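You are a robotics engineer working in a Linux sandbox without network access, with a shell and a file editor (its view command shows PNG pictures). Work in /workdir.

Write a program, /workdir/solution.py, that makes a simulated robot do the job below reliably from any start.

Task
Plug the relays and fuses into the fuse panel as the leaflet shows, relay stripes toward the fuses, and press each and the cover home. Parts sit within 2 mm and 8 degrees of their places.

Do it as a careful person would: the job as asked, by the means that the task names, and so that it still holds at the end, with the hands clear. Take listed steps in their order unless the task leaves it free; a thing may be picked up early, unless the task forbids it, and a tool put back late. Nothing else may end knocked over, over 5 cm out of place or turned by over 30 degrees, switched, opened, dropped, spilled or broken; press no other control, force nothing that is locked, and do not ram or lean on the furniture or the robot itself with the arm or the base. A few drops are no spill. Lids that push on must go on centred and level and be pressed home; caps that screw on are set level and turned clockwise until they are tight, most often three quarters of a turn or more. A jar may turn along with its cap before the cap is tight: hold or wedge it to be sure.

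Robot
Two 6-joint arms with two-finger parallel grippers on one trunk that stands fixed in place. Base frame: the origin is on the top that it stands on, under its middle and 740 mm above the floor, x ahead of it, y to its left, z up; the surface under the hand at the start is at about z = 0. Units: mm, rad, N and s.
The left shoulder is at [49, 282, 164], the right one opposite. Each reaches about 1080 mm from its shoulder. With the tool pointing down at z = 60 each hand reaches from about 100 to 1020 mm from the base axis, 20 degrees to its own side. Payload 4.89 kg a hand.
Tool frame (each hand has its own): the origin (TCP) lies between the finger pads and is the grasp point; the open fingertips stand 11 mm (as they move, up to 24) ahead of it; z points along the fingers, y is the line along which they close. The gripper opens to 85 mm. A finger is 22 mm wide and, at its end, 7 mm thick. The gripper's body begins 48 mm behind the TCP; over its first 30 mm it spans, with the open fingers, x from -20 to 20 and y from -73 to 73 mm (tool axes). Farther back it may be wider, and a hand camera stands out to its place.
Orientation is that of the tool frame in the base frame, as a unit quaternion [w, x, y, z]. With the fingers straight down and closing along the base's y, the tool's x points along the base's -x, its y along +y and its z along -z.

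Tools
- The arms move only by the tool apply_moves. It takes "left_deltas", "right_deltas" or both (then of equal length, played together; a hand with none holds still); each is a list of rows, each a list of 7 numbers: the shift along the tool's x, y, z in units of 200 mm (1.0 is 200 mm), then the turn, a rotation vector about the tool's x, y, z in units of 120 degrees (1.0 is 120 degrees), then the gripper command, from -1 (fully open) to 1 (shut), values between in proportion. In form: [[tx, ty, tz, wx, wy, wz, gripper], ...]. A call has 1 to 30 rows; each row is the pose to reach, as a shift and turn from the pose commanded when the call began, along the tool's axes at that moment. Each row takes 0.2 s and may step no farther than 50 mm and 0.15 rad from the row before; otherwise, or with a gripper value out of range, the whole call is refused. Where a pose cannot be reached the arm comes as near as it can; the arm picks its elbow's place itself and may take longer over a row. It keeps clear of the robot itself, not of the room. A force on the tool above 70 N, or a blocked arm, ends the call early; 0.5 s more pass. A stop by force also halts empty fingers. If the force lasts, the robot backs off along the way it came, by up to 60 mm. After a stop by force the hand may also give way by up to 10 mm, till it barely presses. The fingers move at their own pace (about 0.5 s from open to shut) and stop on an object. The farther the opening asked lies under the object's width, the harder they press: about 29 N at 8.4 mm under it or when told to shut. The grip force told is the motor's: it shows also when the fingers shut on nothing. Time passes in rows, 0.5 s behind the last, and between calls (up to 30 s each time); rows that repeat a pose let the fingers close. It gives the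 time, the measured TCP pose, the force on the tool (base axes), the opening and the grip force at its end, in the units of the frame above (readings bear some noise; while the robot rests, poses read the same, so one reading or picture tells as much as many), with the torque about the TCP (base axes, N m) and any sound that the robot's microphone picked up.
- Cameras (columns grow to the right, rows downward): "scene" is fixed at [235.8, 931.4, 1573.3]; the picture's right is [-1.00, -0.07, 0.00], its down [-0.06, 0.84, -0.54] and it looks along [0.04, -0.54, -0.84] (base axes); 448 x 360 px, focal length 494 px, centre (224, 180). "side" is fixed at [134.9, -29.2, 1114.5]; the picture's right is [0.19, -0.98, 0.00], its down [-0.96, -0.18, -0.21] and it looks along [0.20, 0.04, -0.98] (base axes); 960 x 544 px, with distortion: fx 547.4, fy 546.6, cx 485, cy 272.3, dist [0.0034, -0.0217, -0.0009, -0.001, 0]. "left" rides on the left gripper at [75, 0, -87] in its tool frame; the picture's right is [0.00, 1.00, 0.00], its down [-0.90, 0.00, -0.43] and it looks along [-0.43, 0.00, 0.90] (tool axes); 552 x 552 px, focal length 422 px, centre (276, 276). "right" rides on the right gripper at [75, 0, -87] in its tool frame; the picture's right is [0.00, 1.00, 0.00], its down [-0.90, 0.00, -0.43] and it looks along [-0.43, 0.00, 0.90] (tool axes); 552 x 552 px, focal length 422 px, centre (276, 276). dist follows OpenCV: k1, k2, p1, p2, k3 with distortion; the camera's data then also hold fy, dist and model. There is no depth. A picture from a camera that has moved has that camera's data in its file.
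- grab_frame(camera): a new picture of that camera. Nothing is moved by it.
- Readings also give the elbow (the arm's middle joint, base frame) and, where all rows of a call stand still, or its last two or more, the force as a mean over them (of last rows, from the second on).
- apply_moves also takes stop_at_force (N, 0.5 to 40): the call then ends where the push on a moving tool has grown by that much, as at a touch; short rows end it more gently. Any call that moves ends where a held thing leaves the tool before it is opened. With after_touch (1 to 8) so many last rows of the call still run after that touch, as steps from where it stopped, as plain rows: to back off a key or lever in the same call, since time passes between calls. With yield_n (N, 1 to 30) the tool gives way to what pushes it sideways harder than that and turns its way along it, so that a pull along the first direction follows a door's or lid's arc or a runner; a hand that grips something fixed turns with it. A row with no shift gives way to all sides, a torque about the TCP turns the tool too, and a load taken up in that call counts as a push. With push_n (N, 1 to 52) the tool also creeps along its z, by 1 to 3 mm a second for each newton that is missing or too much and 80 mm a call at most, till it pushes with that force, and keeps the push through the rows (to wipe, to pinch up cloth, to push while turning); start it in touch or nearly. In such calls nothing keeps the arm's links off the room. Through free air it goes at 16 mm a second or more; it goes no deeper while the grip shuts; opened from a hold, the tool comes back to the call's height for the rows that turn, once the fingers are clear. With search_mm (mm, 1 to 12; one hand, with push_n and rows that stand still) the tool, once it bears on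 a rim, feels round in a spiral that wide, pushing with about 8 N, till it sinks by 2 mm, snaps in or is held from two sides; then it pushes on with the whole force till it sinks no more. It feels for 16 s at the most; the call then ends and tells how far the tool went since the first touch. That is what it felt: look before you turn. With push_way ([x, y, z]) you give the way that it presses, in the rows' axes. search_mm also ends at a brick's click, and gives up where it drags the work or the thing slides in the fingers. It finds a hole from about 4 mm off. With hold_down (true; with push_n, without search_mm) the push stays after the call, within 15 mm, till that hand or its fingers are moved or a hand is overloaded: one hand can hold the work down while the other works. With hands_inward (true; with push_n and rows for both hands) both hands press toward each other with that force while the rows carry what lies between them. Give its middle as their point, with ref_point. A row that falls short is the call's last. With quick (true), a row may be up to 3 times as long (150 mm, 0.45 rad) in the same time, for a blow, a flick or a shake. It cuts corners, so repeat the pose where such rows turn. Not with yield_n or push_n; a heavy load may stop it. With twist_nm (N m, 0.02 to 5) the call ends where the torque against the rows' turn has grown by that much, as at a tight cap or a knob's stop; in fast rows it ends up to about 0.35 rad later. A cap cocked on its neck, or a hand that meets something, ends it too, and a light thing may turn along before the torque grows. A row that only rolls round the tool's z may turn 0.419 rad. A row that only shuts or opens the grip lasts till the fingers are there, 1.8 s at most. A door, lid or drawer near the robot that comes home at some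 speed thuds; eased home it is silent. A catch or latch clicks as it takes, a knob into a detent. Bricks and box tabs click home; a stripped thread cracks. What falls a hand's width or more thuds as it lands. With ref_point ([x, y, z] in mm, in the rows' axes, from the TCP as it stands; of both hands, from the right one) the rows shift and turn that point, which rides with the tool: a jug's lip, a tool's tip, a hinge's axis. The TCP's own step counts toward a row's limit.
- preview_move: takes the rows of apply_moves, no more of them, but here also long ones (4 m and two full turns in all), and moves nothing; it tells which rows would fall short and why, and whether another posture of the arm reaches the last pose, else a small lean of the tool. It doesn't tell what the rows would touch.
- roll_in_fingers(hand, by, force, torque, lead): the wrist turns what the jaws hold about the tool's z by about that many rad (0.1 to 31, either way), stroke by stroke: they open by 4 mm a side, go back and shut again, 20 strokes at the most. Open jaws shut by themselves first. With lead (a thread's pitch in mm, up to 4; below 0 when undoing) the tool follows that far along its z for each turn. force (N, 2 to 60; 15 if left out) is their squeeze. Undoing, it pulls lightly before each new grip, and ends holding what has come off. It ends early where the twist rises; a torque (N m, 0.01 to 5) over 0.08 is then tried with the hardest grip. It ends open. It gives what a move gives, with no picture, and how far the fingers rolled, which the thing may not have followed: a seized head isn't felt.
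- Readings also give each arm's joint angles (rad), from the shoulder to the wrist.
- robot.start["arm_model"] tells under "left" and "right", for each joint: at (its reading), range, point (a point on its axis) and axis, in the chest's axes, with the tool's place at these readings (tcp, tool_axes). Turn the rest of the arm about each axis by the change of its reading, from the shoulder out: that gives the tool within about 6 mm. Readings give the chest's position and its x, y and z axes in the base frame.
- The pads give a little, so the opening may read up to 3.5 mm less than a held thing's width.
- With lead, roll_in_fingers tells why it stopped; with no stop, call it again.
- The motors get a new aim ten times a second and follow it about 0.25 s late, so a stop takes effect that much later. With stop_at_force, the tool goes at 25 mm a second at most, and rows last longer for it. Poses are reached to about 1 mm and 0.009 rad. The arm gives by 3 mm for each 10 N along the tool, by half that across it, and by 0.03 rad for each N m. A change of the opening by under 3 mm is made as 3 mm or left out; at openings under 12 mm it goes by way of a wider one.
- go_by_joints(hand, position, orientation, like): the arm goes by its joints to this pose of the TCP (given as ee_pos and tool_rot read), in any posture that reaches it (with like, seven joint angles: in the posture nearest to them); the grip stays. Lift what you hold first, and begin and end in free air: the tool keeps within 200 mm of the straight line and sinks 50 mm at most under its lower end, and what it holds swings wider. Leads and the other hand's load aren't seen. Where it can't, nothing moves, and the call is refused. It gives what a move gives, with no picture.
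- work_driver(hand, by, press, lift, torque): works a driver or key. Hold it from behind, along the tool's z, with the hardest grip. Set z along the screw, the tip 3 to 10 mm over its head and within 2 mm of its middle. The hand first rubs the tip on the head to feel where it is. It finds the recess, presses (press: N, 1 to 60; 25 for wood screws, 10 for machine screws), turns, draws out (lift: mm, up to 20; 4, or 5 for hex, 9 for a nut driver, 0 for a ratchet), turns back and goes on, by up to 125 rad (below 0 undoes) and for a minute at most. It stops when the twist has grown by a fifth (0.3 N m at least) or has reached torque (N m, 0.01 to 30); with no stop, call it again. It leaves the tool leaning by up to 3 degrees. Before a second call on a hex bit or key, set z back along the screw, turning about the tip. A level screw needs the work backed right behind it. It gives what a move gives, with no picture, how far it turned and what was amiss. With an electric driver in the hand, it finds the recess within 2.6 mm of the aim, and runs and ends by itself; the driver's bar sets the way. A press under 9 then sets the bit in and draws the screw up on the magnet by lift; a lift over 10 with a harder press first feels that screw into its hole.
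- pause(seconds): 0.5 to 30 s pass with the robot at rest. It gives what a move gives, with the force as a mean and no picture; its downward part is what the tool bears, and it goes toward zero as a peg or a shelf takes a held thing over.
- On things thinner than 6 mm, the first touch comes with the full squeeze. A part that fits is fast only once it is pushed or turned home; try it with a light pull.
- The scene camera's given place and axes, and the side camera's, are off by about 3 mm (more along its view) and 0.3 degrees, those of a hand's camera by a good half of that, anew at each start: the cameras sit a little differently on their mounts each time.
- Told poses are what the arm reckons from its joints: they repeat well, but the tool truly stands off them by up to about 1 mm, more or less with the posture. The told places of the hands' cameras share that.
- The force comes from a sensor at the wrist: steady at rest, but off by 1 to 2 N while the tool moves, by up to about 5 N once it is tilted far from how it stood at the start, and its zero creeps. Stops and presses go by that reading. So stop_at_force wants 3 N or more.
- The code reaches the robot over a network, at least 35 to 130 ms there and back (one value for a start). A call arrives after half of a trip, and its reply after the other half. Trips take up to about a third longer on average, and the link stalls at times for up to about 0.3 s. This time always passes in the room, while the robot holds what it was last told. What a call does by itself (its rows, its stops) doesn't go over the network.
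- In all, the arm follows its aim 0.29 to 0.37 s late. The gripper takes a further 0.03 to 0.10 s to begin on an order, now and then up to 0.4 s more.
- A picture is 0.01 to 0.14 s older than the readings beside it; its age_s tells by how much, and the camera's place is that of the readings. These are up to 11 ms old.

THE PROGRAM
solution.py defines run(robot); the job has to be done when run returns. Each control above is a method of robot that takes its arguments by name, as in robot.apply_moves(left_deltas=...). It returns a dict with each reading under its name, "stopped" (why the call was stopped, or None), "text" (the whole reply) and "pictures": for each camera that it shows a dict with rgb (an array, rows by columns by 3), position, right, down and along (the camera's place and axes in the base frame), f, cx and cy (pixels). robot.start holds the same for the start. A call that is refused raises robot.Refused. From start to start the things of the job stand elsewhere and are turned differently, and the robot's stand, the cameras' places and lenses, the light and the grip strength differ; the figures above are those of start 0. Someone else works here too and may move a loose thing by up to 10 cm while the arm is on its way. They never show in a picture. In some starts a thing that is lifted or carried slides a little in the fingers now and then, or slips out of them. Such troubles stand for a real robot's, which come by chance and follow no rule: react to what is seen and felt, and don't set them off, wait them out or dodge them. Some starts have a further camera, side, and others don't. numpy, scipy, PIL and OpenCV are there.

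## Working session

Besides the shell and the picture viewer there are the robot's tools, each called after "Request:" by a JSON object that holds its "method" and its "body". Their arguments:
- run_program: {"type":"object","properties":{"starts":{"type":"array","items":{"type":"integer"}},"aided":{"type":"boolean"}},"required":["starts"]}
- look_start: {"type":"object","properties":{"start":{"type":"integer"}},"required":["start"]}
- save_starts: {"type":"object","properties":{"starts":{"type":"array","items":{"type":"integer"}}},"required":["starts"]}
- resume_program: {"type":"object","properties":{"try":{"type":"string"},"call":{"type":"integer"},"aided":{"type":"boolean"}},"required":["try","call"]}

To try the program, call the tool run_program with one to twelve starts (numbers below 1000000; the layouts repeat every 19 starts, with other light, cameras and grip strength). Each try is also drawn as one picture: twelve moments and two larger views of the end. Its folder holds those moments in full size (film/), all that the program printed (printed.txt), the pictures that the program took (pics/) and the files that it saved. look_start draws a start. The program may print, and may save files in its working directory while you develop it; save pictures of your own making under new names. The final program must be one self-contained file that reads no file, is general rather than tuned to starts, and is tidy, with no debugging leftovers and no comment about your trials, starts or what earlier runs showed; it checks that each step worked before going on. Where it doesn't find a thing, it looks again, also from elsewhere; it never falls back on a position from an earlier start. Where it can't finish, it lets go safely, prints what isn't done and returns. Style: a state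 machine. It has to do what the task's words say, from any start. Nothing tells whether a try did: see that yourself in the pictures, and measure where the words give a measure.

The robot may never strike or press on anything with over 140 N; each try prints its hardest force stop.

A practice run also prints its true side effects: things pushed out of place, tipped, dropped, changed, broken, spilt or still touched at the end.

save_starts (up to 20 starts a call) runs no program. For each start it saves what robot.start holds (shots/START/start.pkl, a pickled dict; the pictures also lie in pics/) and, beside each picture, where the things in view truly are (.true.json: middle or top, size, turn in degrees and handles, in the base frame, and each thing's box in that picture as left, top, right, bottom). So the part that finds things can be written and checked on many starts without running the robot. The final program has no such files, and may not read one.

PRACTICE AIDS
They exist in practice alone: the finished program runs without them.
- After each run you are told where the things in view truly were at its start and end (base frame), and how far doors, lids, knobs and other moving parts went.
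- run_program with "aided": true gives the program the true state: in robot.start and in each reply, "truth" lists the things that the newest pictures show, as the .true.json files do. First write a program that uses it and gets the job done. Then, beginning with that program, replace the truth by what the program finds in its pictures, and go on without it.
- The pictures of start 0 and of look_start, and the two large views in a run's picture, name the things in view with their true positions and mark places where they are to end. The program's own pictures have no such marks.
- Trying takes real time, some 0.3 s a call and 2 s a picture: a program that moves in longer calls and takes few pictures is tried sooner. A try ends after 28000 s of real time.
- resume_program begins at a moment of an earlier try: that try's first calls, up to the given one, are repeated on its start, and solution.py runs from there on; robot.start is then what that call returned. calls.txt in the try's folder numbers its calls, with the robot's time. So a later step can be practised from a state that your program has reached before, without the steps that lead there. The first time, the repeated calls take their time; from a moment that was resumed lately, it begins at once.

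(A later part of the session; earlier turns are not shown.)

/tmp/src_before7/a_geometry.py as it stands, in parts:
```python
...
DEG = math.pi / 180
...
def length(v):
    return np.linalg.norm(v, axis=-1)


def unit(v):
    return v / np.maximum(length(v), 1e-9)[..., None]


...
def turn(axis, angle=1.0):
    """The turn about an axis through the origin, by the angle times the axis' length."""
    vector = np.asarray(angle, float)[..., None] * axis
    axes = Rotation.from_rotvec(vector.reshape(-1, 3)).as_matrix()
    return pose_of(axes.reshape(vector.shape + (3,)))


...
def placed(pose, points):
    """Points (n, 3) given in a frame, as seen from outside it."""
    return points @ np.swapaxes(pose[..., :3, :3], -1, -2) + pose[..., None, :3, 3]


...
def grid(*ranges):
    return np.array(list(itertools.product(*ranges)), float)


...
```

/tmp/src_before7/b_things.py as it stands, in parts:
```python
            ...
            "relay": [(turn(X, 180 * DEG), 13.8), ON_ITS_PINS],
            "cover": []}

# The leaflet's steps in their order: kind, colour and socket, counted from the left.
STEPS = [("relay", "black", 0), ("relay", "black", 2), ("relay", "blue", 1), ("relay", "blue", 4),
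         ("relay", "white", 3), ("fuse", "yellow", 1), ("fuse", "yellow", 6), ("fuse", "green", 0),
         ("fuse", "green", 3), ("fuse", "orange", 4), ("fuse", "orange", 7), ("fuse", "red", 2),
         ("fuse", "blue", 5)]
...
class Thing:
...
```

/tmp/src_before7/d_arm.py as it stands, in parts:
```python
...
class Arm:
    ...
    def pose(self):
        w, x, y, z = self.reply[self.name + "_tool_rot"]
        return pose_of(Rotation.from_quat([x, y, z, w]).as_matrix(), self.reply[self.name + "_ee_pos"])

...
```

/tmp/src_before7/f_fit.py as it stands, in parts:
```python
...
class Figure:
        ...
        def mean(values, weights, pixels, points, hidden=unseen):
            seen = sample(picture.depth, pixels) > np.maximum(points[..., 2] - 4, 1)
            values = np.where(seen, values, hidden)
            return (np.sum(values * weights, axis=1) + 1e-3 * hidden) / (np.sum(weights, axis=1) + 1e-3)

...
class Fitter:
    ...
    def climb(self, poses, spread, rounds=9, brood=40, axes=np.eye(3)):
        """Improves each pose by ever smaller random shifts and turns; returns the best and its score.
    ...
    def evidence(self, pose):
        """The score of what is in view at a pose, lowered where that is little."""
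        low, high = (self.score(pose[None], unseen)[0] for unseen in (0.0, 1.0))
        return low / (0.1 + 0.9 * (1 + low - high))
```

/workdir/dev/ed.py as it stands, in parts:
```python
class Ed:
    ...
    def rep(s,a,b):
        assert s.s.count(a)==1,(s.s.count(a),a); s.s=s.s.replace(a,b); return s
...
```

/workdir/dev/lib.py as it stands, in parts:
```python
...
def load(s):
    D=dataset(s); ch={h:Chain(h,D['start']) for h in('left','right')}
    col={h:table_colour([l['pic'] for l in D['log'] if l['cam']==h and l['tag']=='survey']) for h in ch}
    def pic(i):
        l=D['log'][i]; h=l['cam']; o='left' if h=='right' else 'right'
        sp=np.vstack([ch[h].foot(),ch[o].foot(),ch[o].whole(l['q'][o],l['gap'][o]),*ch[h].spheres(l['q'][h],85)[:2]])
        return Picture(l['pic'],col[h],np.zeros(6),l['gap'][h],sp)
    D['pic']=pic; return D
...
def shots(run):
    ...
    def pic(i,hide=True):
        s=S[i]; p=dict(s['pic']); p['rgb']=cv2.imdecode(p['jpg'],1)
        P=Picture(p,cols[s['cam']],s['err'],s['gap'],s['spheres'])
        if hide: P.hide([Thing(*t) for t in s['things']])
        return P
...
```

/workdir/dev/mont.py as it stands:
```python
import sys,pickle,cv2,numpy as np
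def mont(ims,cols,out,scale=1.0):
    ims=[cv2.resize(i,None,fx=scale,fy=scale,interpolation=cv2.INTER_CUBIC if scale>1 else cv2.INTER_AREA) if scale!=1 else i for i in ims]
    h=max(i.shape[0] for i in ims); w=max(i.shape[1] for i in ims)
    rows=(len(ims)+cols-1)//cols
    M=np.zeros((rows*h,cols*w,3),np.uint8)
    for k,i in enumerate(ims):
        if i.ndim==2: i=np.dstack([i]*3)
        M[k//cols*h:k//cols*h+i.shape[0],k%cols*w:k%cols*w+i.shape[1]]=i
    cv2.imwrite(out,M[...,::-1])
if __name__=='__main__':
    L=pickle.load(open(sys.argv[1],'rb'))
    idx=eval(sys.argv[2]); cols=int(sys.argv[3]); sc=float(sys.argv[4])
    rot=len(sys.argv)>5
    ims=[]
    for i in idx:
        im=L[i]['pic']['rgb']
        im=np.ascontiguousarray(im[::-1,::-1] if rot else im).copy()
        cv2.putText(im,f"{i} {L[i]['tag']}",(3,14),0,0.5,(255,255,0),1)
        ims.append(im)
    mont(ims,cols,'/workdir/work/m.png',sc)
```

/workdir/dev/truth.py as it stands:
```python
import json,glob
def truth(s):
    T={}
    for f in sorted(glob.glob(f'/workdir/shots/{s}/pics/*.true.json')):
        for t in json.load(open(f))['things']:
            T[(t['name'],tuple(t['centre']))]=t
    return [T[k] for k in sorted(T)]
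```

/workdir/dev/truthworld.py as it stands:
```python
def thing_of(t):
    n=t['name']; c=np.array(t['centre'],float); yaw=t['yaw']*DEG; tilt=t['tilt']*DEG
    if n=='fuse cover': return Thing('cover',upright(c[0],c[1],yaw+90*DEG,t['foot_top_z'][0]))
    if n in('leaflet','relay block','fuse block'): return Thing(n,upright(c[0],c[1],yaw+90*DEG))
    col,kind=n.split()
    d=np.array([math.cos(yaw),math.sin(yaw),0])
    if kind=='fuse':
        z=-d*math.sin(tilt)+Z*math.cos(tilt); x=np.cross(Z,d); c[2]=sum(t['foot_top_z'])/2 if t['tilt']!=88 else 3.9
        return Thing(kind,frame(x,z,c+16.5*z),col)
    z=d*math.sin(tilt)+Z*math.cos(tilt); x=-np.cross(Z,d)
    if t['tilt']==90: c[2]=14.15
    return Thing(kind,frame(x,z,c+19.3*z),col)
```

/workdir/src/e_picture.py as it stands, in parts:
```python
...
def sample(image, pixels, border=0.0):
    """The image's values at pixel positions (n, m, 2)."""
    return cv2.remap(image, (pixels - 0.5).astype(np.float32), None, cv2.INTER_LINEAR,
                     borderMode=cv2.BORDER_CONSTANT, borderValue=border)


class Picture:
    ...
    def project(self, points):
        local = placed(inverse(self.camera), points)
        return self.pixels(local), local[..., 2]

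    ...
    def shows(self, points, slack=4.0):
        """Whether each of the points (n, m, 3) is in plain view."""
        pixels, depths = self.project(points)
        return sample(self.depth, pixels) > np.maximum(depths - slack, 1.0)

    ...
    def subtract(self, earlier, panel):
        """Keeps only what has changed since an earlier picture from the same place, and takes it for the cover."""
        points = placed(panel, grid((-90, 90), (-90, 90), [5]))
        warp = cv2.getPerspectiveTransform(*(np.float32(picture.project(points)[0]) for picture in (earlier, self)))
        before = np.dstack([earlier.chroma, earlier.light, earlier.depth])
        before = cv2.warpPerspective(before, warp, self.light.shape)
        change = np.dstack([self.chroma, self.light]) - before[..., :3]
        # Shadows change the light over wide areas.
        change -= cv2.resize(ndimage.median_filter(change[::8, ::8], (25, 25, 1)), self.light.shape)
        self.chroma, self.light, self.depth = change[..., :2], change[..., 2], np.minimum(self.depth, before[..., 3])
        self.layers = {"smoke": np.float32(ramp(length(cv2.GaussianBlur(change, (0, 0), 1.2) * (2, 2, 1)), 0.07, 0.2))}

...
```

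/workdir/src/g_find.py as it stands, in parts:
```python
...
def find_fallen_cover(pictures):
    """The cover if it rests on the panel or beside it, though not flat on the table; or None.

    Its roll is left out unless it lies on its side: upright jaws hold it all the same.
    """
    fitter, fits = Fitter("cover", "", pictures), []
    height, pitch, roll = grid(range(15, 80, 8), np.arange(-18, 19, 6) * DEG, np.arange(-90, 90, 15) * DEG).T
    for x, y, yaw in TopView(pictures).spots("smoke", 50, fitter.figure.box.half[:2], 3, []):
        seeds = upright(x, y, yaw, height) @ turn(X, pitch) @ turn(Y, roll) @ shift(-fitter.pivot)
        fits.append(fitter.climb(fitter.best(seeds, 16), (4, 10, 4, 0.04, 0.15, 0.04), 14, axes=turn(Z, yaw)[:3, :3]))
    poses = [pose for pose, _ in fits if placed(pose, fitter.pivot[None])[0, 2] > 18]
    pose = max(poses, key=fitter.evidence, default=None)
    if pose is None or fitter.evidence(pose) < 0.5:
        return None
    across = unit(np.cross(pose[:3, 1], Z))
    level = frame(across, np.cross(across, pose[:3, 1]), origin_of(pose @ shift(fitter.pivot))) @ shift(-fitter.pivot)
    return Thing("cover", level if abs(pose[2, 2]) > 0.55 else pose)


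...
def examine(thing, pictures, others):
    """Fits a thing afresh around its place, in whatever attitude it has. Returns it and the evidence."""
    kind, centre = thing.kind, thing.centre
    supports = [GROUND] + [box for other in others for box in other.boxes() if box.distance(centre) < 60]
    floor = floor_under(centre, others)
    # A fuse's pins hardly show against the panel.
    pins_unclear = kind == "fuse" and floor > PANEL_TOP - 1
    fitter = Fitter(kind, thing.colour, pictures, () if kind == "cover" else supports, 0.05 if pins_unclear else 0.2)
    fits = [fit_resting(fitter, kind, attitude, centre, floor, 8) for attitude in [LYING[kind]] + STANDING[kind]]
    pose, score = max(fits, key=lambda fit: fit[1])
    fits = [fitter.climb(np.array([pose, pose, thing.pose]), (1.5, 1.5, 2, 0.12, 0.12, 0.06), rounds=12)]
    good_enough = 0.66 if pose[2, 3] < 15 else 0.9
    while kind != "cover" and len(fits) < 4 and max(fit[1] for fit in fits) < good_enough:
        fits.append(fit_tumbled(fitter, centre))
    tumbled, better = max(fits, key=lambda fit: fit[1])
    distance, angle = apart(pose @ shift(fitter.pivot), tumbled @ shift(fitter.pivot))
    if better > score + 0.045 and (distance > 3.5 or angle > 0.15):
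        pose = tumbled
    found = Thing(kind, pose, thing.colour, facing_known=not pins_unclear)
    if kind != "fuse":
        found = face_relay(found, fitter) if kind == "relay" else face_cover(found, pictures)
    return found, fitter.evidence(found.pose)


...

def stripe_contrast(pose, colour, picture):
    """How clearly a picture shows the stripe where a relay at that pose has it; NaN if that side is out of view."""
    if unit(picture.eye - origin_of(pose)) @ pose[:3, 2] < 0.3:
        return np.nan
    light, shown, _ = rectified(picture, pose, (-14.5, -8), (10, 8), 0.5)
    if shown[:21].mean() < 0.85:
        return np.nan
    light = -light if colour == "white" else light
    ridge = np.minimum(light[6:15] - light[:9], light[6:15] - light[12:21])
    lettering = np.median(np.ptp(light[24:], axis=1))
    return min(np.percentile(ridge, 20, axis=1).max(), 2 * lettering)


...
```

```bash
cd /workdir; cp -r src /tmp/src_before8; python3 - <<'EOF'
exec(open('dev/ed.py').read())
with Ed('src/e_picture.py') as e:
    e.rep("before = np.dstack([earlier.chroma, earlier.light, earlier.depth])",
          "before = np.dstack([earlier.chroma, earlier.light, cv2.erode(earlier.depth, np.ones((21, 21), np.uint8))])")
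with Ed('src/g_find.py') as e:
    e.rep("if pose is None or fitter.evidence(pose) < 0.5:", "if pose is None or fitter.evidence(pose) < 0.55:")
EOF
cat dev/evalcover.py; cat dev/covercases.py | head -60; cat dev/trace.py; cat dev/brief.sh
```

```text
exec(open('/workdir/dev/covercases.py').read())
for c in cases()[int(sys.argv[1])::2]:
    P,tr,th=load_case(*c); t0=time.time(); t,ev=find_fallen_cover(P)
    print(c,tr['centre'],tr['yaw'],tr['tilt'],'| miss',(t.centre-tr['centre']).round(),round((heading(t.pose[:3,1])/DEG-tr['yaw']+90)%180-90),'z',(10*t.pose[:3,2]).round(),'ev %.2f'%ev,'%.0fs'%(time.time()-t0),flush=True)
exec(open('/workdir/dev/lib.py').read())
def cases():
    out=[]
    for run in sorted(glob.glob('/workdir/runs/0[2-9]*_start*')):
        run=run.split('/')[-1]
        try: L=[l for l in open(f'/workdir/runs/{run}/log.txt') if 'fallen cover pics' in l]
        except OSError: continue
        last=None
        for l in L:
            a,b=map(int,l.split()[3:5]); tr=l[l.index('[(['):] if '[([' in l else None
            if tr!=last: out.append((run,a,b))
            last=tr
    return out
def load_case(run,a,b):
    S,pic=shots(run); refs=[i for i,s in enumerate(S) if s['state']=='NOTE_PANEL']; P=[]
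    pan=[Thing(*t) for t in S[a]['things'] if t[0]=='panel'][0]
    for i in range(a,b+1):
        r=min(refs,key=lambda r:apart(S[r]['pose'],S[i]['pose'])[0]); p=pic(i,False); e=pic(r,False); e.hide([Thing(*t) for t in S[r]['things'] if t[0]=='cover']); p.subtract(e,pan.pose); P.append(p)
    tr=[t for i in range(a,b+1) for t in S[i]['truth'] if 'cover' in t['name']]
    return P,tr and tr[0],[Thing(*t) for t in S[a]['things']]


# ---- development tracing
import pickle, time, traceback
np.set_printoptions(precision=1,suppress=True,linewidth=200)
LOG=[]; SHOTS=[]; T0=time.time(); CUR={'state':'','calls':0,'truth':None}
def log(*a): LOG.append(' '.join(str(x) for x in a))
class Spy:
    def __init__(s,r): s.r=r; s.start=r.start; s.Refused=r.Refused
    def apply_moves(s,**k):
        try: r=s.r.apply_moves(**k)
        except s.Refused as e: log('    REFUSED',e); raise
        CUR['calls']+=1; CUR['time']=r['time']; h='left' if 'left_deltas' in k else 'right'
        j=CUR['job']; dep=''
        if CUR['state']=='PLUG_IN':
            a=j.move.arm; old=a.reply; a.reply=r; dep='off %s'%(origin_of(a.pose@inverse(j.move.grasp))-origin_of(j.move.goal)); a.reply=old
        heard=[l for l in r['text'].splitlines() if l.startswith('heard') or 'short' in l]
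        if r['stopped'] or heard or (CUR['state']=='PLUG_IN' and k.get('stop_at_force',0)>7) or 'push_n' in k:
            log('      #%d'%CUR['calls'],h[0],np.array(r[h+'_ee_pos']),'F',np.array(r[h+'_force']),'gap',r[h+'_finger_gap'],k.get('stop_at_force',k.get('push_n','')),('stop' if 'changed by' in str(r['stopped']) else str(r['stopped'])[:150]) if r['stopped'] else '',dep,*[x[:150] for x in heard])
        return r
    def grab_frame(s,camera):
        r=s.r.grab_frame(camera=camera); CUR['calls']+=1; CUR['truth']=r.get('truth'); return r
    def preview_move(s,**k):
        try: r=s.r.preview_move(**k)
        except s.Refused as e: log('    preview refused',e); raise
        CUR['calls']+=1
        if 'fall short' in r['text']: log('    preview',r['text'][:170])
        return r
    def __getattr__(s,n): return getattr(s.r,n)
def wrap(cls,name,after):
    f=getattr(cls,name) if cls else globals()[name]
    def g(*a,**k):
        r=f(*a,**k); after(r,*a,**k); return r
    setattr(cls,name,g) if cls else globals().__setitem__(name,g)
def _shot(r,rig,arm):
    p=dict(r[0]); p['jpg']=cv2.imencode('.png',p.pop('rgb'))[1]; j=CUR['job']
    SHOTS.append(dict(state=CUR['state'],call=CUR['calls'],pic=p,gap=r[1],spheres=r[2],cam=arm.name,err=arm.camera_error,pose=arm.pose,truth=CUR['truth'],colour=rig.table_colours.get(arm.name),
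        things=[(t.kind,t.pose,t.colour) for t in j.others],part=j.part and (j.part.kind,j.part.pose,j.part.colour),grasp=j.move and j.move.grasp,goal=j.move and j.move.goal))
wrap(Rig,'shoot',_shot)
wrap(Rig,'go',lambda r,rig,arm,goal,*a,**k: r or log('    go FAILED',arm.name,origin_of(goal),'at',origin_of(arm.pose)))
wrap(None,'examine',lambda r,t,p,o: log('    examine pic',len(SHOTS)-1,r[0].centre,'z',(10*r[0].pose[:3,2]).round(),'ev %.2f'%r[1],r[0].facing_known))
wrap(None,'refit',lambda r,t,p: t is CUR['job'].part and log('    refit pic',len(SHOTS)-1,origin_of(r[0])-origin_of(t.pose),'%.1fdeg'%(apart(r[0],t.pose)[1]/DEG),'ev %.2f'%r[1]))
wrap(None,'find_fallen_cover',lambda r,p: log('    fallen cover pics',len(SHOTS)-len(p),len(SHOTS)-1,r and (r.centre,(10*r.pose[:3,2]).round(),round(heading(r.pose[:3,1])/DEG)),[(t['centre'],t['yaw'],t['tilt']) for t in CUR['truth'] or [] if 'cover' in t['name']]))
wrap(Job,'push_home',lambda r,j,a,t: r or log('    push_home FAILED'))
wrap(None,'has_slid',lambda r,*a: r and log('    SLID pic',len(SHOTS)-1))
wrap(None,'true_to_colour',lambda r,t,p: r or log('    wrong colour'))
wrap(Job,'take_stock',lambda r,j,p: log('    stock',len(j.rig.things),[(t.name,*map(int,t.centre[:2])) for t in j.rig.things if t not in j.fixed] if CUR['state']=='SURVEY' else ''))
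SNAPS={}; RESUME=None
import io,base64,zlib
class _P(pickle.Pickler):
    def persistent_id(s,o):
        if isinstance(o,Spy): return 'spy'
        if isinstance(o,Picture): return 'none'
        if isinstance(o,type) and o.__name__ in globals() and globals()[o.__name__] is o and o.__module__==Job.__module__: return 'cls:'+o.__name__
        if isinstance(o,dict) and 'pictures' in o and 'text' in o: return 'reply'
def snap(job):
    b=io.BytesIO(); _P(b).dump(job); return b.getvalue()
def unsnap(data,spy,reply):
    u=pickle.Unpickler(io.BytesIO(data)); u.persistent_load=lambda k:{'spy':spy,'none':None,'reply':reply}[k] if k[:4]!='cls:' else globals()[k[4:]]
    job=u.load(); job.pictures=[]; job.panel_views=[]; return job
def run(robot):
    if RESUME:
        name,CUR['calls'],data=pickle.loads(zlib.decompress(base64.b64decode(RESUME))); job=unsnap(data,Spy(robot),robot.start); state=State[name]
    else: job=Job(Spy(robot)); state=State.START
    CUR['job']=job; seq=''
    try:
        while state is not State.DONE:
            CUR['state']=state.name
            if state is not State.START: SNAPS[CUR['calls'],state.name]=zlib.compress(snap(job))
            if state is State.APPROACH:
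                m=job.move; log('    move',m.arm.name,'plug' if m.plugs_in else 'fetch' if m.opening else 'drag','lean %.0f'%(np.arccos(min(1,-(job.part.pose@m.grasp)[2,2]))/DEG),'open',m.opening,'merit %.2f'%m.merit,'to',origin_of(m.goal))
            log(state.name,len(STEPS)+1-len(job.steps),job.steps[0][:2] if job.steps and state is State.LOCATE else '','#%d t%.0f r%.0f'%(CUR['calls'],CUR.get('time',0),time.time()-T0))
            seq+={'SURVEY':'S','LOCATE':'l','DRAG':'D','SET_DOWN':'F','PLUG_IN':'i','PRESS':'p ','FIND_PANEL':'S ','CHECK_PARTS':'C ','SEEK_COVER':'K'}.get(state.name,'')
            if len(STEPS)+1-len(job.steps)>=STOP_AFTER: break
            state=getattr(job,state.name.lower())()
    except Exception:
        log(traceback.format_exc()); print(traceback.format_exc()[-600:])
    print(seq,'t%.0f r%.0f'%(CUR.get('time',0),time.time()-T0))
    open('log.txt','w').write('\n'.join(LOG)+'\n'); pickle.dump(SHOTS,open('shots.pkl','wb')); pickle.dump(SNAPS,open('snaps.pkl','wb'))
STOP_AFTER=99
#!/bin/bash
# brief.sh RUNPREFIX : notable events
for f in runs/$1_start*/log.txt; do echo "$(basename $(dirname $f)) snaps $(grep -c 'heard: snap' $f) drops $(grep -c 'left the tool' $f) slid $(grep -c SLID $f) goFAIL $(grep -c 'go FAILED' $f) pecks $(grep -c ' 8 stop' $f)"; grep -E "REFUSED|wrong|push_home|blocked|its limit|out of reach|Traceback" $f | sed 's/  */ /g' | cut -c1-170 | head -${2:-4}; done
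```

```bash
cd /workdir; cat dev/lib.py; ls runs | tr '\n' ' ' | cut -c1-3000; cat dev/dc.sh dev/dropcover.py; cat dev/resume.py
```

```text
import glob,sys,pickle,json,time
for _f in sorted(glob.glob('/workdir/src/[a-z]_*.py')): exec(compile(open(_f).read(),_f,'exec'))
sys.path.insert(0,'/workdir/dev')
from truth import truth
from mont import mont
np.set_printoptions(precision=2,suppress=True,linewidth=200)
def start_of(s): return pickle.load(open(f'/workdir/shots/{s}/start.pkl','rb'))
exec(open('/workdir/dev/truthworld.py').read())
def dataset(s):
    f=sorted(glob.glob(f'/workdir/runs/*_start{s}/data.pkl'))[-1]
    D=pickle.load(open(f,'rb'))
    for l in D['log']: l['pic']['rgb']=cv2.imdecode(l['pic'].pop('png'),1)
    D['truth']=[t for t in D['truth'] if t['name'].split()[-1] in('fuse','relay','cover','block','leaflet')]
    return D
def scatter(sets,xr,yr,size=560):
    im=np.full((size,size,3),255,np.uint8)
    f=lambda x,y:(int((x-xr[0])/(xr[1]-xr[0])*size),int((yr[1]-y)/(yr[1]-yr[0])*size))
    st=0.1 if xr[1]-xr[0]<1.3 else 0.5
    for v in np.arange(-5,5,st):
        cv2.line(im,f(v,yr[0]),f(v,yr[1]),(225,)*3); cv2.line(im,f(xr[0],v),f(xr[1],v),(225,)*3)
        cv2.putText(im,'%.1f'%v,(f(v,0)[0],size-4),0,0.4,(0,0,0)); cv2.putText(im,'%.1f'%v,(2,f(0,v)[1]),0,0.4,(0,0,0))
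    for c,P in sets:
        for x,y in P: cv2.circle(im,f(x,y),1,c,-1)
    return im
def load(s):
    D=dataset(s); ch={h:Chain(h,D['start']) for h in('left','right')}
    col={h:table_colour([l['pic'] for l in D['log'] if l['cam']==h and l['tag']=='survey']) for h in ch}
    def pic(i):
        l=D['log'][i]; h=l['cam']; o='left' if h=='right' else 'right'
        sp=np.vstack([ch[h].foot(),ch[o].foot(),ch[o].whole(l['q'][o],l['gap'][o]),*ch[h].spheres(l['q'][h],85)[:2]])
        return Picture(l['pic'],col[h],np.zeros(6),l['gap'][h],sp)
    D['pic']=pic; return D
def draw(im,p,boxes,c=(0,255,0),k=1,off=(0,0)):
    for b in boxes:
        uv,d=p.project(b.corners()); uv=((uv-off)*k-0.5)*16
        for i,j in itertools.combinations(range(8),2):
            if np.abs(CORNERS[i]-CORNERS[j]).sum()==2 and min(d[i],d[j])>5: cv2.line(im,np.int32(uv[i]),np.int32(uv[j]),c,1,cv2.LINE_AA,4)
    return im
COLS=dict(black=(0,0,0),blue=(40,80,220),white=(150,150,170),yellow=(200,190,0),green=(0,170,0),orange=(255,130,0),red=(220,0,0))
def layout(things,title='',k=0.62):
    im=np.full((int(760*k),int(1200*k),3),255,np.uint8)
    f=lambda P:np.int32(np.c_[(600-P[:,1])*k,(660-P[:,0])*k]*16)
    for t in things:
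        for b in t.boxes():
            cv2.polylines(im,[cv2.convexHull(f(b.corners()))],True,COLS.get(t.colour,(120,90,60)),1,cv2.LINE_AA,4)
    for c,r in(((60,420),78),((60,-420),78),((0,0),46)): cv2.circle(im,f(np.array([c]))[0],int(r*k*16),(90,90,90),1,cv2.LINE_AA,4)
    cv2.putText(im,title,(4,16),0,0.6,(0,0,0)); return im
def shots(run):
    S=pickle.load(open(f'/workdir/runs/{run}/shots.pkl','rb'))
    cols={s['cam']:s['colour'] for s in S if s['colour'] is not None}
    def pic(i,hide=True):
        s=S[i]; p=dict(s['pic']); p['rgb']=cv2.imdecode(p['jpg'],1)
        P=Picture(p,cols[s['cam']],s['err'],s['gap'],s['spheres'])
        if hide: P.hide([Thing(*t) for t in s['things']])
        return P
    return S,pic
002_start13 003_start0 005_start0 006_start0 007_start0 008_start0 009_start0 010_start5 011_start0 011_start1 011_start10 011_start12 011_start13 011_start18 011_start2 011_start3 011_start4 011_start6 011_start8 011_start9 012_start7 013_start0 014_start0 015_start0 015_start1 015_start3 015_start8 016_start3 016_start4 016_start5 016_start8 017_start3 017_start4 017_start5 017_start8 018_start2 018_start3 018_start4 018_start5 019_start10 019_start13 019_start18 019_start6 019_start7 019_start9 020_start9 021_start201 021_start202 021_start204 021_start205 021_start206 021_start207 022_start208 022_start209 022_start210 022_start211 022_start212 022_start213 022_start214 022_start215 022_start216 022_start217 023_start210 024_start206 024_start211 024_start212 024_start213 024_start215 024_start217 025_start218 025_start219 025_start220 025_start221 025_start222 025_start223 026_start219 027_start219 028_start222 029_start222 030_start222 031_start222 032_start222 
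#!/bin/bash
# dc.sh RUN CALL STATE DROPS
cd /workdir; python dev/resume.py $1 $2 $3; cat dev/dropcover.py >> solution.py; echo "DROPS=$4" >> solution.py
sed -i "s/name,CUR\['calls'\],data=pickle.loads(zlib.decompress(base64.b64decode(RESUME)));/& name='NOTE_PANEL';/" solution.py

# ---- experiment: let the cover go on its way, again and again
def _carry(self):
    move,arm=self.move,self.move.arm
    if not DROPS or not move.plugs_in or self.part.kind!='cover': return _old_carry(self)
    DROP_X,DROP_SHIFT,DROP_TURN=DROPS.pop(0); self.tries=self.surveys=0
    load = placed(inverse(move.grasp), outline_points(self.part.kind)); tool=move.goal@move.grasp
    follow=arm.follow
    def part(path):
        if not arm.opening and arm.gap>20:
            p=placed(inverse(self.fixed[0].pose),origin_of(path)); i=int(np.argmin(np.abs(p[:,0]-DROP_X)+0.3*np.abs(p[:,1])))
            goal=shift(DROP_SHIFT)@path[i]@turn(Z,DROP_TURN*DEG)
            follow(path[:i+1]); arm.line(goal); log('    drop at',p[i].round(),origin_of(arm.pose@inverse(move.grasp)))
            arm.grip(60); arm.line(raised(arm.aim,30)); arm.grip(0); return False
        return follow(path)
    arm.follow=part
    self.rig.go(arm, raised(tool, HOVER), load, [tool]); del arm.follow
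    return self.dropped()
_old_carry=Job.carry; Job.carry=_carry
MOST_SURVEYS=3
# usage: resume.py RUN CALL STATE [STOP_AFTER]  -> builds solution.py
import sys,pickle,zlib,base64,subprocess
run,call,state=sys.argv[1],int(sys.argv[2]),sys.argv[3]
data=zlib.decompress(pickle.load(open(f'/workdir/runs/{run}/snaps.pkl','rb'))[call,state])
open('/tmp/res.py','w').write('RESUME=%r\nSTOP_AFTER=%s\n'%(base64.b64encode(zlib.compress(pickle.dumps((state,call,data)))),sys.argv[4] if len(sys.argv)>4 else 99))
subprocess.run(['/workdir/build.sh','dev/trace.py','/tmp/res.py'])
```

```bash
cd /workdir; cat > /tmp/moved.py <<'EOF'
exec(open('/workdir/dev/lib.py').read())
for run in sorted(glob.glob('/workdir/runs/02[1245]_start*')+glob.glob('/workdir/runs/01[89]_start*')):
    try: S=pickle.load(open(run+'/shots.pkl','rb'))
    except OSError: continue
    seen={}; out=[]
    for i,s in enumerate(S):
        for t in s['truth'] or []:
            n=t['name']
            if any(k in n for k in('cover','block','leaflet')) or n=='fuse panel':
                if n in seen and length(np.array(t['centre'])-seen[n][0])>3 and not (s['part'] and s['part'][0]=='cover' and s['state']!='LOCATE'):
                    out.append((n,s['state'],i,(np.array(t['centre'])-seen[n][0]).round(),round(t['yaw']-seen[n][1])))
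                seen[n]=(np.array(t['centre']),t['yaw'])
    print(run.split('/')[-1],out)
print([t['name'] for t in S[3]['truth']])
EOF
OMP_NUM_THREADS=1 python /tmp/moved.py; grep -l "fallen cover" runs/*/log.txt; for r in 027_start219 028_start222 029_start222 030_start222 031_start222 032_start222; do echo $r; grep -E "fallen cover" runs/$r/log.txt | sed 's/.*\[(\[/[/' | uniq | cut -c1-100; done
```

```text
018_start2 []
018_start3 []
018_start4 []
018_start5 []
019_start10 [('fuse cover', 'SURVEY', 26, array([ 4., -2.,  0.]), -1)]
019_start13 []
019_start18 []
019_start6 [('fuse cover', 'LOCATE', 129, array([ 28., -20.,   0.]), -4)]
019_start7 []
019_start9 []
021_start201 []
021_start202 []
021_start204 []
021_start205 [('fuse cover', 'LOCATE', 122, array([17.,  7.,  0.]), 0)]
021_start206 []
021_start207 []
022_start208 []
022_start209 []
022_start210 []
022_start214 []
022_start216 []
022_start217 []
024_start206 []
024_start211 []
024_start212 []
024_start213 []
024_start215 [('fuse cover', 'LOCATE', 136, array([ 29., -23.,   0.]), -4)]
024_start217 []
025_start218 []
025_start219 []
025_start220 [('fuse cover', 'LOCATE', 184, array([-27.,   3.,   0.]), 8)]
025_start221 []
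025_start222 []
025_start223 []
['black relay', 'blue relay', 'black relay', 'white relay', 'blue relay', 'green fuse', 'yellow fuse', 'red fuse', 'green fuse', 'orange fuse', 'blue fuse', 'yellow fuse', 'orange fuse', 'fuse cover', 'relay block']
runs/027_start219/log.txt
runs/028_start222/log.txt
runs/029_start222/log.txt
runs/030_start222/log.txt
runs/031_start222/log.txt
runs/032_start222/log.txt
027_start219
[400.0, 45.0, 52.0], -3.0, 26)]
[408.0, 38.0, 47.0], -4.0, 16)]
028_start222
[340.0, 140.0, 41.0], -90.0, 0)]
[338.0, 138.0, 43.0], -90.0, 1)]
[342.0, 136.0, 43.0], -90.0, 1)]
[341.0, 142.0, 43.0], -90.0, 1)]
[340.0, 140.0, 41.0], -90.0, 0)]
[340.0, 140.0, 41.0], -91.0, 0)]
[339.0, 147.0, 43.0], -90.0, 1)]
029_start222
[363.0, 141.0, 49.0], -90.0, 34)]
[337.0, 128.0, 40.0], -90.0, 0)]
[337.0, 132.0, 40.0], -90.0, 0)]
030_start222
[362.0, 139.0, 49.0], -90.0, 34)]
[337.0, 140.0, 41.0], -90.0, 0)]
[372.0, 140.0, 47.0], -90.0, 90)]
[369.0, 139.0, 47.0], -90.0, 90)]
031_start222
[406.0, 154.0, 54.0], -89.0, 7)]
[337.0, 158.0, 62.0], -99.0, 0)]
032_start222
[212.0, 157.0, 14.0], -96.0, 180)]
[466.0, 101.0, 14.0], 88.0, 180)]
```

```bash
cd /workdir; for r in 019_start6 021_start205 024_start215 025_start220; do echo == $r; awk '/^LOCATE 13/{f=1} f' runs/$r/log.txt | grep -vE "^      #|preview" | cut -c1-130 | head -24; done; echo; awk '/^LOCATE 13/{f=1} f' runs/032_start222/log.txt | grep -vE "^      #|preview" | cut -c1-150 | head -60
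```

```text
== 019_start6
LOCATE 13 ('cover', '') #846 t1610 r768
    examine pic 126 [332.9  -7.6  14. ] z [ 0.  0. 10.] ev 0.72 False
    examine pic 127 [333.   -9.5  14. ] z [ 0.  0. 10.] ev 0.69 True
PLAN 13  #853 t1626 r774
    move right fetch lean 15 open 58.0 merit 0.45 to [360. -30.   0.]
APPROACH 13  #853 t1626 r778
PICK 13  #858 t1638 r782
CARRY 13  #862 t1645 r784
SET_DOWN 13  #864 t1647 r785
LOCATE 13 ('cover', '') #868 t1654 r790
    examine pic 129 [360.1 -29.1  14. ] z [ 0.  0. 10.] ev 0.74 False
    examine pic 130 [360.1 -27.8  14. ] z [ 0.  0. 10.] ev 0.70 True
PLAN 13  #874 t1663 r795
    move right plug lean 0 open 58.0 merit 1.24 to [ 190.5 -109.7   26. ]
APPROACH 13  #874 t1663 r795
PICK 13  #878 t1670 r798
CARRY 13  #882 t1677 r800
PLUG_IN 13  #885 t1687 r806
PRESS 13  #889 t1695 r809
FINISH 14  #904 t1721 r819
== 021_start205
LOCATE 13 ('cover', '') #720 t1389 r752
    examine pic 119 [410.8 -33.5  14. ] z [ 0.  0. 10.] ev 0.63 False
    examine pic 120 [410.8 -33.2  14. ] z [ 0.  0. 10.] ev 0.62 True
PLAN 13  #726 t1398 r758
    move right drag lean 0 open 0.0 merit 0.00 to [429.6 -26.3   0. ]
APPROACH 13  #726 t1398 r764
    refit pic 121 [-0.5 -3.   0. ] 0.1deg ev 0.55
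DRAG 13  #730 t1409 r769
LOCATE 13 ('cover', '') #734 t1417 r772
    examine pic 122 [427.7 -26.7  14. ] z [ 0.  0. 10.] ev 0.70 False
    examine pic 123 [427.8 -26.1  14. ] z [ 0.  0. 10.] ev 0.67 True
PLAN 13  #740 t1424 r777
    move right plug lean 5 open 51.0 merit 1.66 to [290.3 -10.3  26. ]
APPROACH 13  #740 t1424 r777
    refit pic 124 [-0.3  1.8  0. ] 0.4deg ev 0.53
PICK 13  #744 t1432 r781
CARRY 13  #748 t1439 r784
PLUG_IN 13  #751 t1448 r788
PRESS 13  #755 t1456 r792
FINISH 14  #770 t1482 r802
== 024_start215
LOCATE 13 ('cover', '') #876 t1750 r1244
    examine pic 133 [331.5  -7.3  14. ] z [ 0.  0. 10.] ev 0.75 False
    examine pic 134 [331.4  -7.4  14. ] z [ 0.  0. 10.] ev 0.69 True
PLAN 13  #883 t1766 r1255
    move right fetch lean 15 open 58.0 merit 0.57 to [360. -30.   0.]
APPROACH 13  #883 t1766 r1269
PICK 13  #887 t1779 r1273
CARRY 13  #891 t1786 r1275
SET_DOWN 13  #893 t1789 r1277
LOCATE 13 ('cover', '') #897 t1796 r1280
    examine pic 136 [360.4 -32.4  14. ] z [ 0.  0. 10.] ev 0.78 False
    examine pic 137 [360.2 -30.9  14. ] z [ 0.  0. 10.] ev 0.70 True
PLAN 13  #903 t1805 r1286
    move right plug lean 0 open 58.0 merit 2.34 to [ 189.2 -109.8   26. ]
APPROACH 13  #903 t1805 r1286
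PICK 13  #907 t1813 r1289
CARRY 13  #911 t1820 r1291
PLUG_IN 13  #914 t1830 r1296
PRESS 13  #918 t1838 r1299
FINISH 14  #933 t1863 r1308
== 025_start220
LOCATE 13 ('cover', '') #1039 t2010 r1236
    examine pic 179 [536.7 204.8  14. ] z [ 0.  0. 10.] ev 0.67 False
    examine pic 180 [536.6 204.6  14. ] z [ 0.  0. 10.] ev 0.64 False
    examine pic 181 [536.6 204.6  14. ] z [ 0.  0. 10.] ev 0.63 False
    examine pic 182 [536.6 206.5  14. ] z [ 0.  0. 10.] ev 0.64 False
PLAN 13  #1053 t2033 r1250
    move right fetch lean 0 open 58.0 merit 1.00 to [510. 210.   0.]
APPROACH 13  #1053 t2033 r1257
    refit pic 183 [0.7 0.4 0. ] 0.2deg ev 0.54
PICK 13  #1057 t2044 r1260
CARRY 13  #1061 t2051 r1262
SET_DOWN 13  #1063 t2053 r1263
LOCATE 13 ('cover', '') #1067 t2060 r1266
    examine pic 184 [509.5 201.9  14. ] z [ 0.  0. 10.] ev 0.71 False
    examine pic 185 [509.5 210.   14. ] z [ 0.  0. 10.] ev 0.67 True
PLAN 13  #1073 t2069 r1272
    move right plug lean 0 open 58.0 merit 2.34 to [339.4  39.9  26. ]
APPROACH 13  #1073 t2069 r1272
    refit pic 186 [ 0.2 -2.2  0. ] 0.1deg ev 0.53
PICK 13  #1077 t2076 r1275
CARRY 13  #1081 t2083 r1277
PLUG_IN 13  #1084 t2094 r1283
PRESS 13  #1088 t2102 r1286
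FINISH 14  #1103 t2127 r1294

LOCATE 13 ('cover', '') #880 t1756 r13
    examine pic 4 [526.6 176.5  14. ] z [ 0.  0. 10.] ev 0.68 False
    examine pic 5 [527.  174.9  14. ] z [ 0.  0. 10.] ev 0.62 True
PLAN 13  #891 t1778 r25
    move left plug lean 0 open 58.0 merit 2.26 to [340.7 140.7  26. ]
APPROACH 13  #891 t1778 r26
    refit pic 6 [1.9 0.9 0. ] 0.4deg ev 0.57
PICK 13  #895 t1786 r29
CARRY 13  #899 t1793 r31
    drop at [-29.   0.  85.] [350.6 160.3  96.3]
    go FAILED left [340.7 140.3  91. ] at [350.8 159.9 151. ]
SURVEY 13  #906 t1804 r35
    stock 18 [('relay block', 473, 422), ('fuse block', 368, -136), ('cover', 212, 157)]
SEEK_COVER 13  #950 t1860 r68
    fallen cover pics 21 24 None [([212.0, 157.0, 14.0], -96.0, 180)]
LOCATE 13 ('cover', '') #969 t1905 r85
    examine pic 25 [211.4 157.   14. ] z [ 0.  0. 10.] ev 0.69 False
    examine pic 26 [211.5 157.1  14. ] z [ 0.  0. 10.] ev 0.60 True
PLAN 13  #980 t1940 r98
    move left plug lean 5 open 58.0 merit 2.25 to [340.7 140.7  26. ]
APPROACH 13  #980 t1940 r98
    refit pic 27 [1.  0.5 0. ] 0.3deg ev 0.65
PICK 13  #984 t1948 r102
CARRY 13  #988 t1955 r104
    drop at [-29.   2. 109.] [451.5 140.2 115.4]
    go FAILED left [340.7 141.5  90.3] at [450.9 141.5 170.2]
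SURVEY 13  #996 t1972 r111
    stock 18 [('relay block', 473, 421), ('fuse block', 369, -135), ('cover', 467, 102)]
SEEK_COVER 13  #1040 t2027 r140
    fallen cover pics 42 45 None [([466.0, 101.0, 14.0], 88.0, 180)]
LOCATE 13 ('cover', '') #1059 t2073 r156
    examine pic 46 [463.5 100.3  14. ] z [ 0.  0. 10.] ev 0.44 False
    examine pic 47 [465.9 102.2  14. ] z [ 0.  0. 10.] ev 0.47 False
    examine pic 48 [466.  101.9  14. ] z [ 0.  0. 10.] ev 0.46 False
    examine pic 49 [466.5 101.8  14. ] z [ 0.  0. 10.] ev 0.48 False
SURVEY 13  #1074 t2103 r171
    stock 18 [('relay block', 473, 422), ('fuse block', 368, -135), ('cover', 467, 101)]
SEEK_COVER 13  #1118 t2158 r201
    fallen cover pics 64 67 (array([524.4, 176.2,  18.2]), array([-8., -1.,  5.]), 100) [([466.0, 101.0, 14.0], 88.0, 180)]
PLAN 13  #1137 t2204 r217
    move right drag lean 0 open 0.0 merit 0.00 to [501.6 184.3  10.7]
APPROACH 13  #1137 t2204 r236
    refit pic 68 [1.9 2.6 0. ] 0.1deg ev 0.08
DRAG 13  #1142 t2236 r243
LOCATE 13 ('cover', '') #1145 t2242 r245
    examine pic 69 [536.4 180.8  14. ] z [ 0.  0. 10.] ev 0.26 False
SURVEY 13  #1148 t2245 r247
    stock 18 [('relay block', 473, 421), ('fuse block', 369, -135), ('cover', 467, 101)]
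SEEK_COVER 13  #1193 t2311 r275
    fallen cover pics 84 87 None [([466.0, 101.0, 14.0], 88.0, 180)]
LOCATE 13 ('cover', '') #1210 t2351 r289
    examine pic 88 [465.3 100.2  14. ] z [ 0.  0. 10.] ev 0.47 False
    examine pic 89 [465.8 101.3  14. ] z [ 0.  0. 10.] ev 0.47 False
    examine pic 90 [465.9 101.1  14. ] z [ 0.  0. 10.] ev 0.46 False
    examine pic 91 [466.7 101.9  14. ] z [ 0.  0. 10.] ev 0.48 False
SURVEY 13  #1225 t2380 r302
FINISH 13  #1225 t2380 r302
```

```bash
cd /workdir; cat > /tmp/moved.py <<'EOF'
exec(open('/workdir/dev/lib.py').read())
for run in sorted(glob.glob('/workdir/runs/02[1245]_start*')+glob.glob('/workdir/runs/01[89]_start*')):
    try: S=pickle.load(open(run+'/shots.pkl','rb'))
    except OSError: continue
    st=int(run.split('start')[-1]); 
    T=[t for t in truth(st%19) ] if False else None
    known=[]; out=[]
    first=[i for i,s in enumerate(S) if s['state']=='LOCATE'][0]
    for i,s in enumerate(S):
        for t in s['truth'] or []:
            n=t['name']; c=np.array(t['centre'])
            if n.split()[-1] not in('fuse','relay'): continue
            if not any(k==n and length(c-p)<4 for k,p in known):
                cnt=sum(k==n for k,p in known); full=sum(f'{b} {a}'==n for a,b,_ in STEPS)
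                known.append((n,c))
                if cnt>=full and s['state'] in('APPROACH','FIND_PANEL','MEASURE_PANEL') and c[2]<28 or (cnt>=full and i<=first+3 and c[2]<30 and s['state']=='LOCATE'): out.append((n,s['state'],i,c.round(),round(min(length(c-p) for k,p in known[:-1] if k==n))))
    print(run.split('/')[-1],out[:4])
EOF
OMP_NUM_THREADS=1 python /tmp/moved.py | cut -c1-260
```

```text
018_start2 []
018_start3 [('yellow fuse', 'APPROACH', 88, array([ 177., -224.,    4.]), 63)]
018_start4 []
018_start5 []
019_start10 [('black relay', 'APPROACH', 45, array([209., 164.,  14.]), 85)]
019_start13 []
019_start18 []
019_start6 []
019_start7 [('black relay', 'LOCATE', 25, array([517.,  89.,  14.]), 96)]
019_start9 [('black relay', 'LOCATE', 25, array([246.,   3.,  14.]), 44)]
021_start201 []
021_start202 [('black relay', 'LOCATE', 25, array([365., 120.,  14.]), 87)]
021_start204 []
021_start205 []
021_start206 []
021_start207 [('black relay', 'LOCATE', 25, array([419., 383.,  14.]), 34)]
022_start208 []
022_start209 []
022_start210 [('black relay', 'LOCATE', 25, array([201., 484.,  14.]), 32)]
022_start214 [('black relay', 'LOCATE', 25, array([367.,  90.,  14.]), 115)]
022_start216 [('black relay', 'LOCATE', 25, array([516.,  90.,  14.]), 95)]
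022_start217 []
024_start206 []
024_start211 []
024_start212 [('black relay', 'LOCATE', 25, array([156., 177.,  14.]), 47)]
024_start213 [('black relay', 'LOCATE', 25, array([390., 234.,  14.]), 30)]
024_start215 []
024_start217 []
025_start218 []
025_start219 [('black relay', 'LOCATE', 25, array([210.,  55.,  14.]), 259)]
025_start220 []
025_start221 [('black relay', 'LOCATE', 25, array([365., 120.,  14.]), 87)]
025_start222 []
025_start223 []
```

```bash
cd /workdir; python3 - <<'EOF'
exec(open('dev/ed.py').read())
with Ed('src/b_things.py') as e:
    e.rep('''            "cover": []}
''','''            "cover": [(turn(Y, 90 * DEG), 21.0)]}
COVER_ON_END = [(turn(X, side * 90 * DEG), 114.0) for side in (-1, 1)]
''')
with Ed('src/g_find.py') as e:
    e.rep('''    pose, score = max(fits, key=lambda fit: fit[1])
    fits = [fitter.climb(np.array([pose, pose, thing.pose])''','''    pose, score = max(fits, key=lambda fit: fit[1])
    fits = [fitter.climb(np.array([pose, pose, thing.pose])''')
    e.rep('''def stripe_contrast(''','''def upside_down(cover, pictures):
    """Whether the cover lies open side up: only then does its far wall look much lighter than its near one."""
    contrasts = []
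    for picture in pictures:
        across = unit(picture.eye - cover.centre) @ cover.pose[:3, 0]
        spots = grid((-21, 21), [*range(-100, -44, 5), *range(45, 101, 5)], range(9, 20, 2)) * (np.sign(across), 1, 1)
        walls = placed(cover.pose, spots).reshape(2, -1, 3)
        shown = picture.shows(walls).all(axis=0)
        if abs(across) > 0.5 and shown.mean() > 0.3:
            far, near = np.median(sample(picture.light, picture.project(walls)[0])[:, shown], axis=1)
            contrasts.append(far - near)
    return bool(contrasts) and np.mean(contrasts) > 0.16


def stripe_contrast(''')
EOF
cat > /tmp/ud.py <<'EOF'
exec(open('/workdir/dev/lib.py').read())
import re
runs=sorted(glob.glob('/workdir/runs/02[1245]_start*')+glob.glob('/workdir/runs/01[89]_start*')+glob.glob('/workdir/runs/032*'))
for run in runs[int(sys.argv[1])::2]:
    run=run.split('/')[-1]
    try: S,pic=shots(run)
    except OSError: continue
    groups=[];
    for i,s in enumerate(S):
        if s['state']=='LOCATE' and s['part'] and s['part'][0]=='cover':
            if groups and groups[-1][-1]==i-1 and np.allclose(S[i-1]['part'][1],s['part'][1]): groups[-1].append(i)
            else: groups.append([i])
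    for g in groups:
        tr=[t for i in g for t in S[i]['truth'] or [] if 'cover' in t['name']]
        if not tr: continue
        P=[pic(i) for i in g]; others=[Thing(*t) for t in S[g[0]]['things']]; th=Thing(*S[g[0]]['part'])
        res=[]
        for n in sorted({1,len(P)}):
            f,ev=examine(th,P[:n],others); res.append('%d: miss %s z%.0f ev %.2f'%(n,(f.centre-tr[0]['centre']).round(),10*f.pose[2,2],ev))
        print(run,g[0],'tilt',tr[0]['tilt'],*res,'UD' if upside_down(f,P) else '',[round(float(unit(p.eye-f.centre)@f.pose[:3,0]),1) for p in P],flush=True)
EOF
export OMP_NUM_THREADS=1; (python /tmp/ud.py 0 > /tmp/ud0.txt & python /tmp/ud.py 1 > /tmp/ud1.txt; wait); cat /tmp/ud0.txt /tmp/ud1.txt
```

```text
018_start2 123 tilt 0 1: miss [ 2. -8.  0.] z10 ev 0.72 2: miss [0. 1. 0.] z10 ev 0.67  [-0.1, 0.6]
018_start4 167 tilt 0 1: miss [-1. -0.  0.] z10 ev 0.74 2: miss [-1. -0. -0.] z10 ev 0.69  [0.0, 0.6]
019_start10 199 tilt 0 1: miss [-0. -1. -0.] z10 ev 0.76 2: miss [ 0. -0. -0.] z10 ev 0.71  [-0.1, 0.6]
019_start18 147 tilt 0 1: miss [-0.  1.  0.] z10 ev 0.67 2: miss [-0.  1.  0.] z10 ev 0.64  [0.1, -0.6]
019_start7 147 tilt 0 1: miss [-0. -9. -0.] z10 ev 0.75 2: miss [0. 0. 0.] z10 ev 0.72  [0.0, 0.6]
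021_start201 128 tilt 0 1: miss [-0. -2. -0.] z10 ev 0.73 2: miss [-1. -2. -0.] z10 ev 0.67  [-0.0, 0.6]
021_start204 130 tilt 0 1: miss [ 0. -0. -0.] z10 ev 0.73 2: miss [ 0. -0. -0.] z10 ev 0.68  [-0.0, 0.6]
022_start208 154 tilt 0 1: miss [-0. -1.  0.] z10 ev 0.76 2: miss [0. 0. 0.] z10 ev 0.66  [-0.0, -0.6]
022_start208 171 tilt 0 1: miss [2. 1. 0.] z10 ev 0.77 2: miss [2. 1. 0.] z10 ev 0.69  [-0.1, -0.6]
022_start214 242 tilt 0 1: miss [-0.  1.  0.] z10 ev 0.69 2: miss [-0. -1.  0.] z10 ev 0.66  [0.1, -0.6]
022_start216 169 tilt 0 1: miss [1. 5. 0.] z10 ev 0.66 2: miss [ 0. -1.  0.] z10 ev 0.61  [-0.1, 0.6]
024_start206 121 tilt 0 1: miss [-0.  2.  0.] z10 ev 0.69 2: miss [0. 0. 0.] z10 ev 0.65  [0.0, -0.6]
024_start212 135 tilt 0 1: miss [-0. -1.  0.] z10 ev 0.73 2: miss [-1. -0.  0.] z10 ev 0.67  [-0.0, 0.6]
024_start215 133 tilt 0 1: miss [-0.  2.  0.] z10 ev 0.75 2: miss [-1.  2.  0.] z10 ev 0.69  [-0.1, 0.6]
024_start215 136 tilt 0 1: miss [-1.  2.  0.] z10 ev 0.79 2: miss [-1.  1.  0.] z10 ev 0.70  [-0.0, 0.6]
025_start218 166 tilt 0 1: miss [1. 3. 0.] z10 ev 0.74 2: miss [1. 2. 0.] z10 ev 0.73  [0.0, 0.6]
025_start220 179 tilt 0 1: miss [-0. -1. -0.] z10 ev 0.67 4: miss [-1. -1. -0.] z10 ev 0.64  [-0.0, 0.6, 0.5, 0.1]
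025_start220 184 tilt 0 1: miss [-0. -0.  0.] z10 ev 0.72 2: miss [-0. -1.  0.] z10 ev 0.67  [-0.0, 0.6]
025_start222 143 tilt 0 1: miss [1. 2. 0.] z10 ev 0.77 2: miss [ 1. -0.  0.] z10 ev 0.70  [0.0, -0.6]
032_start222 4 tilt 0 1: miss [-1.  1.  0.] z10 ev 0.68 2: miss [-1.  0. -0.] z10 ev 0.62  [0.1, -0.6]
032_start222 25 tilt 180 1: miss [-1. -1. -0.] z10 ev 0.66 2: miss [-0.  0. -0.] z10 ev 0.60 UD [-0.0, 0.6]
032_start222 46 tilt 180 1: miss [-1.  1. -2.] z10 ev 0.49 4: miss [0. 1. 0.] z10 ev 0.48 UD [-0.1, 0.6, 0.6, 0.2]
032_start222 69 tilt 180 1: miss [70. 83. -0.] z10 ev 0.27  [0.0]
032_start222 88 tilt 180 1: miss [-0. -1. -0.] z10 ev 0.47 4: miss [ 1.  1. -0.] z10 ev 0.48 UD [-0.1, 0.6, 0.6, 0.2]
018_start3 206 tilt 0 1: miss [-0. -2. -0.] z10 ev 0.73 2: miss [-1.  0. -0.] z10 ev 0.70  [-0.0, 0.6]
018_start5 163 tilt 0 1: miss [-0. -1.  0.] z10 ev 0.70 2: miss [-0. -1.  0.] z10 ev 0.66  [0.1, -0.6]
019_start13 207 tilt 0 1: miss [-0.  1.  0.] z10 ev 0.80 2: miss [-0.  1.  0.] z10 ev 0.72  [0.1, -0.6]
019_start6 126 tilt 0 1: miss [ 1.  2. -0.] z10 ev 0.72 2: miss [ 1.  1. -0.] z10 ev 0.69  [-0.1, 0.6]
019_start6 129 tilt 0 1: miss [0. 1. 0.] z10 ev 0.75 2: miss [0. 1. 0.] z10 ev 0.70  [-0.0, 0.6]
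019_start9 109 tilt 0 1: miss [-1.  1.  0.] z10 ev 0.76 2: miss [-1.  1.  0.] z10 ev 0.75  [0.1, 0.6]
021_start202 150 tilt 0 1: miss [ 1. -1. -0.] z10 ev 0.67 3: miss [ 1. -1. -0.] z10 ev 0.67  [0.1, 0.3, 0.5]
021_start205 119 tilt 0 1: miss [ 1. -2. -0.] z10 ev 0.63 2: miss [ 1. -1. -0.] z10 ev 0.61  [-0.0, 0.6]
021_start205 122 tilt 0 1: miss [ 1. -2. -0.] z10 ev 0.70 2: miss [ 1. -1.  0.] z10 ev 0.67  [0.1, 0.6]
021_start207 125 tilt 0 1: miss [-0. -1.  0.] z10 ev 0.72 2: miss [-0. -1. -0.] z10 ev 0.68  [-0.1, 0.6]
022_start209 121 tilt 0 1: miss [-1. -0.  0.] z10 ev 0.66 2: miss [-1.  2. -0.] z10 ev 0.59  [0.0, -0.6]
024_start211 154 tilt 0 1: miss [-1. -3.  0.] z10 ev 0.68 2: miss [-1. -2. -0.] z10 ev 0.64  [-0.0, 0.6]
024_start213 150 tilt 0 1: miss [-1.  1.  0.] z10 ev 0.72 2: miss [-1. -1. -0.] z10 ev 0.68  [0.0, 0.6]
024_start217 135 tilt 0 1: miss [ 1. -1. -0.] z10 ev 0.72 2: miss [ 1. -1. -0.] z10 ev 0.68  [-0.1, 0.6]
025_start219 124 tilt 0 1: miss [ 1. -0.  0.] z10 ev 0.71 2: miss [ 1. -0. -0.] z10 ev 0.68  [0.1, 0.6]
025_start221 147 tilt 0 1: miss [-1. -0.  0.] z10 ev 0.72 4: miss [-1. -0.  0.] z10 ev 0.67  [-0.0, -0.3, -0.4, 0.1]
025_start221 152 tilt 0 1: miss [-0. -1.  0.] z10 ev 0.74 4: miss [-0. -0.  0.] z10 ev 0.68  [-0.1, 0.4, 0.3, 0.4]
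025_start223 155 tilt 0 1: miss [-0.  0. -0.] z10 ev 0.74 2: miss [-0.  1. -0.] z10 ev 0.68  [-0.1, 0.6]
```

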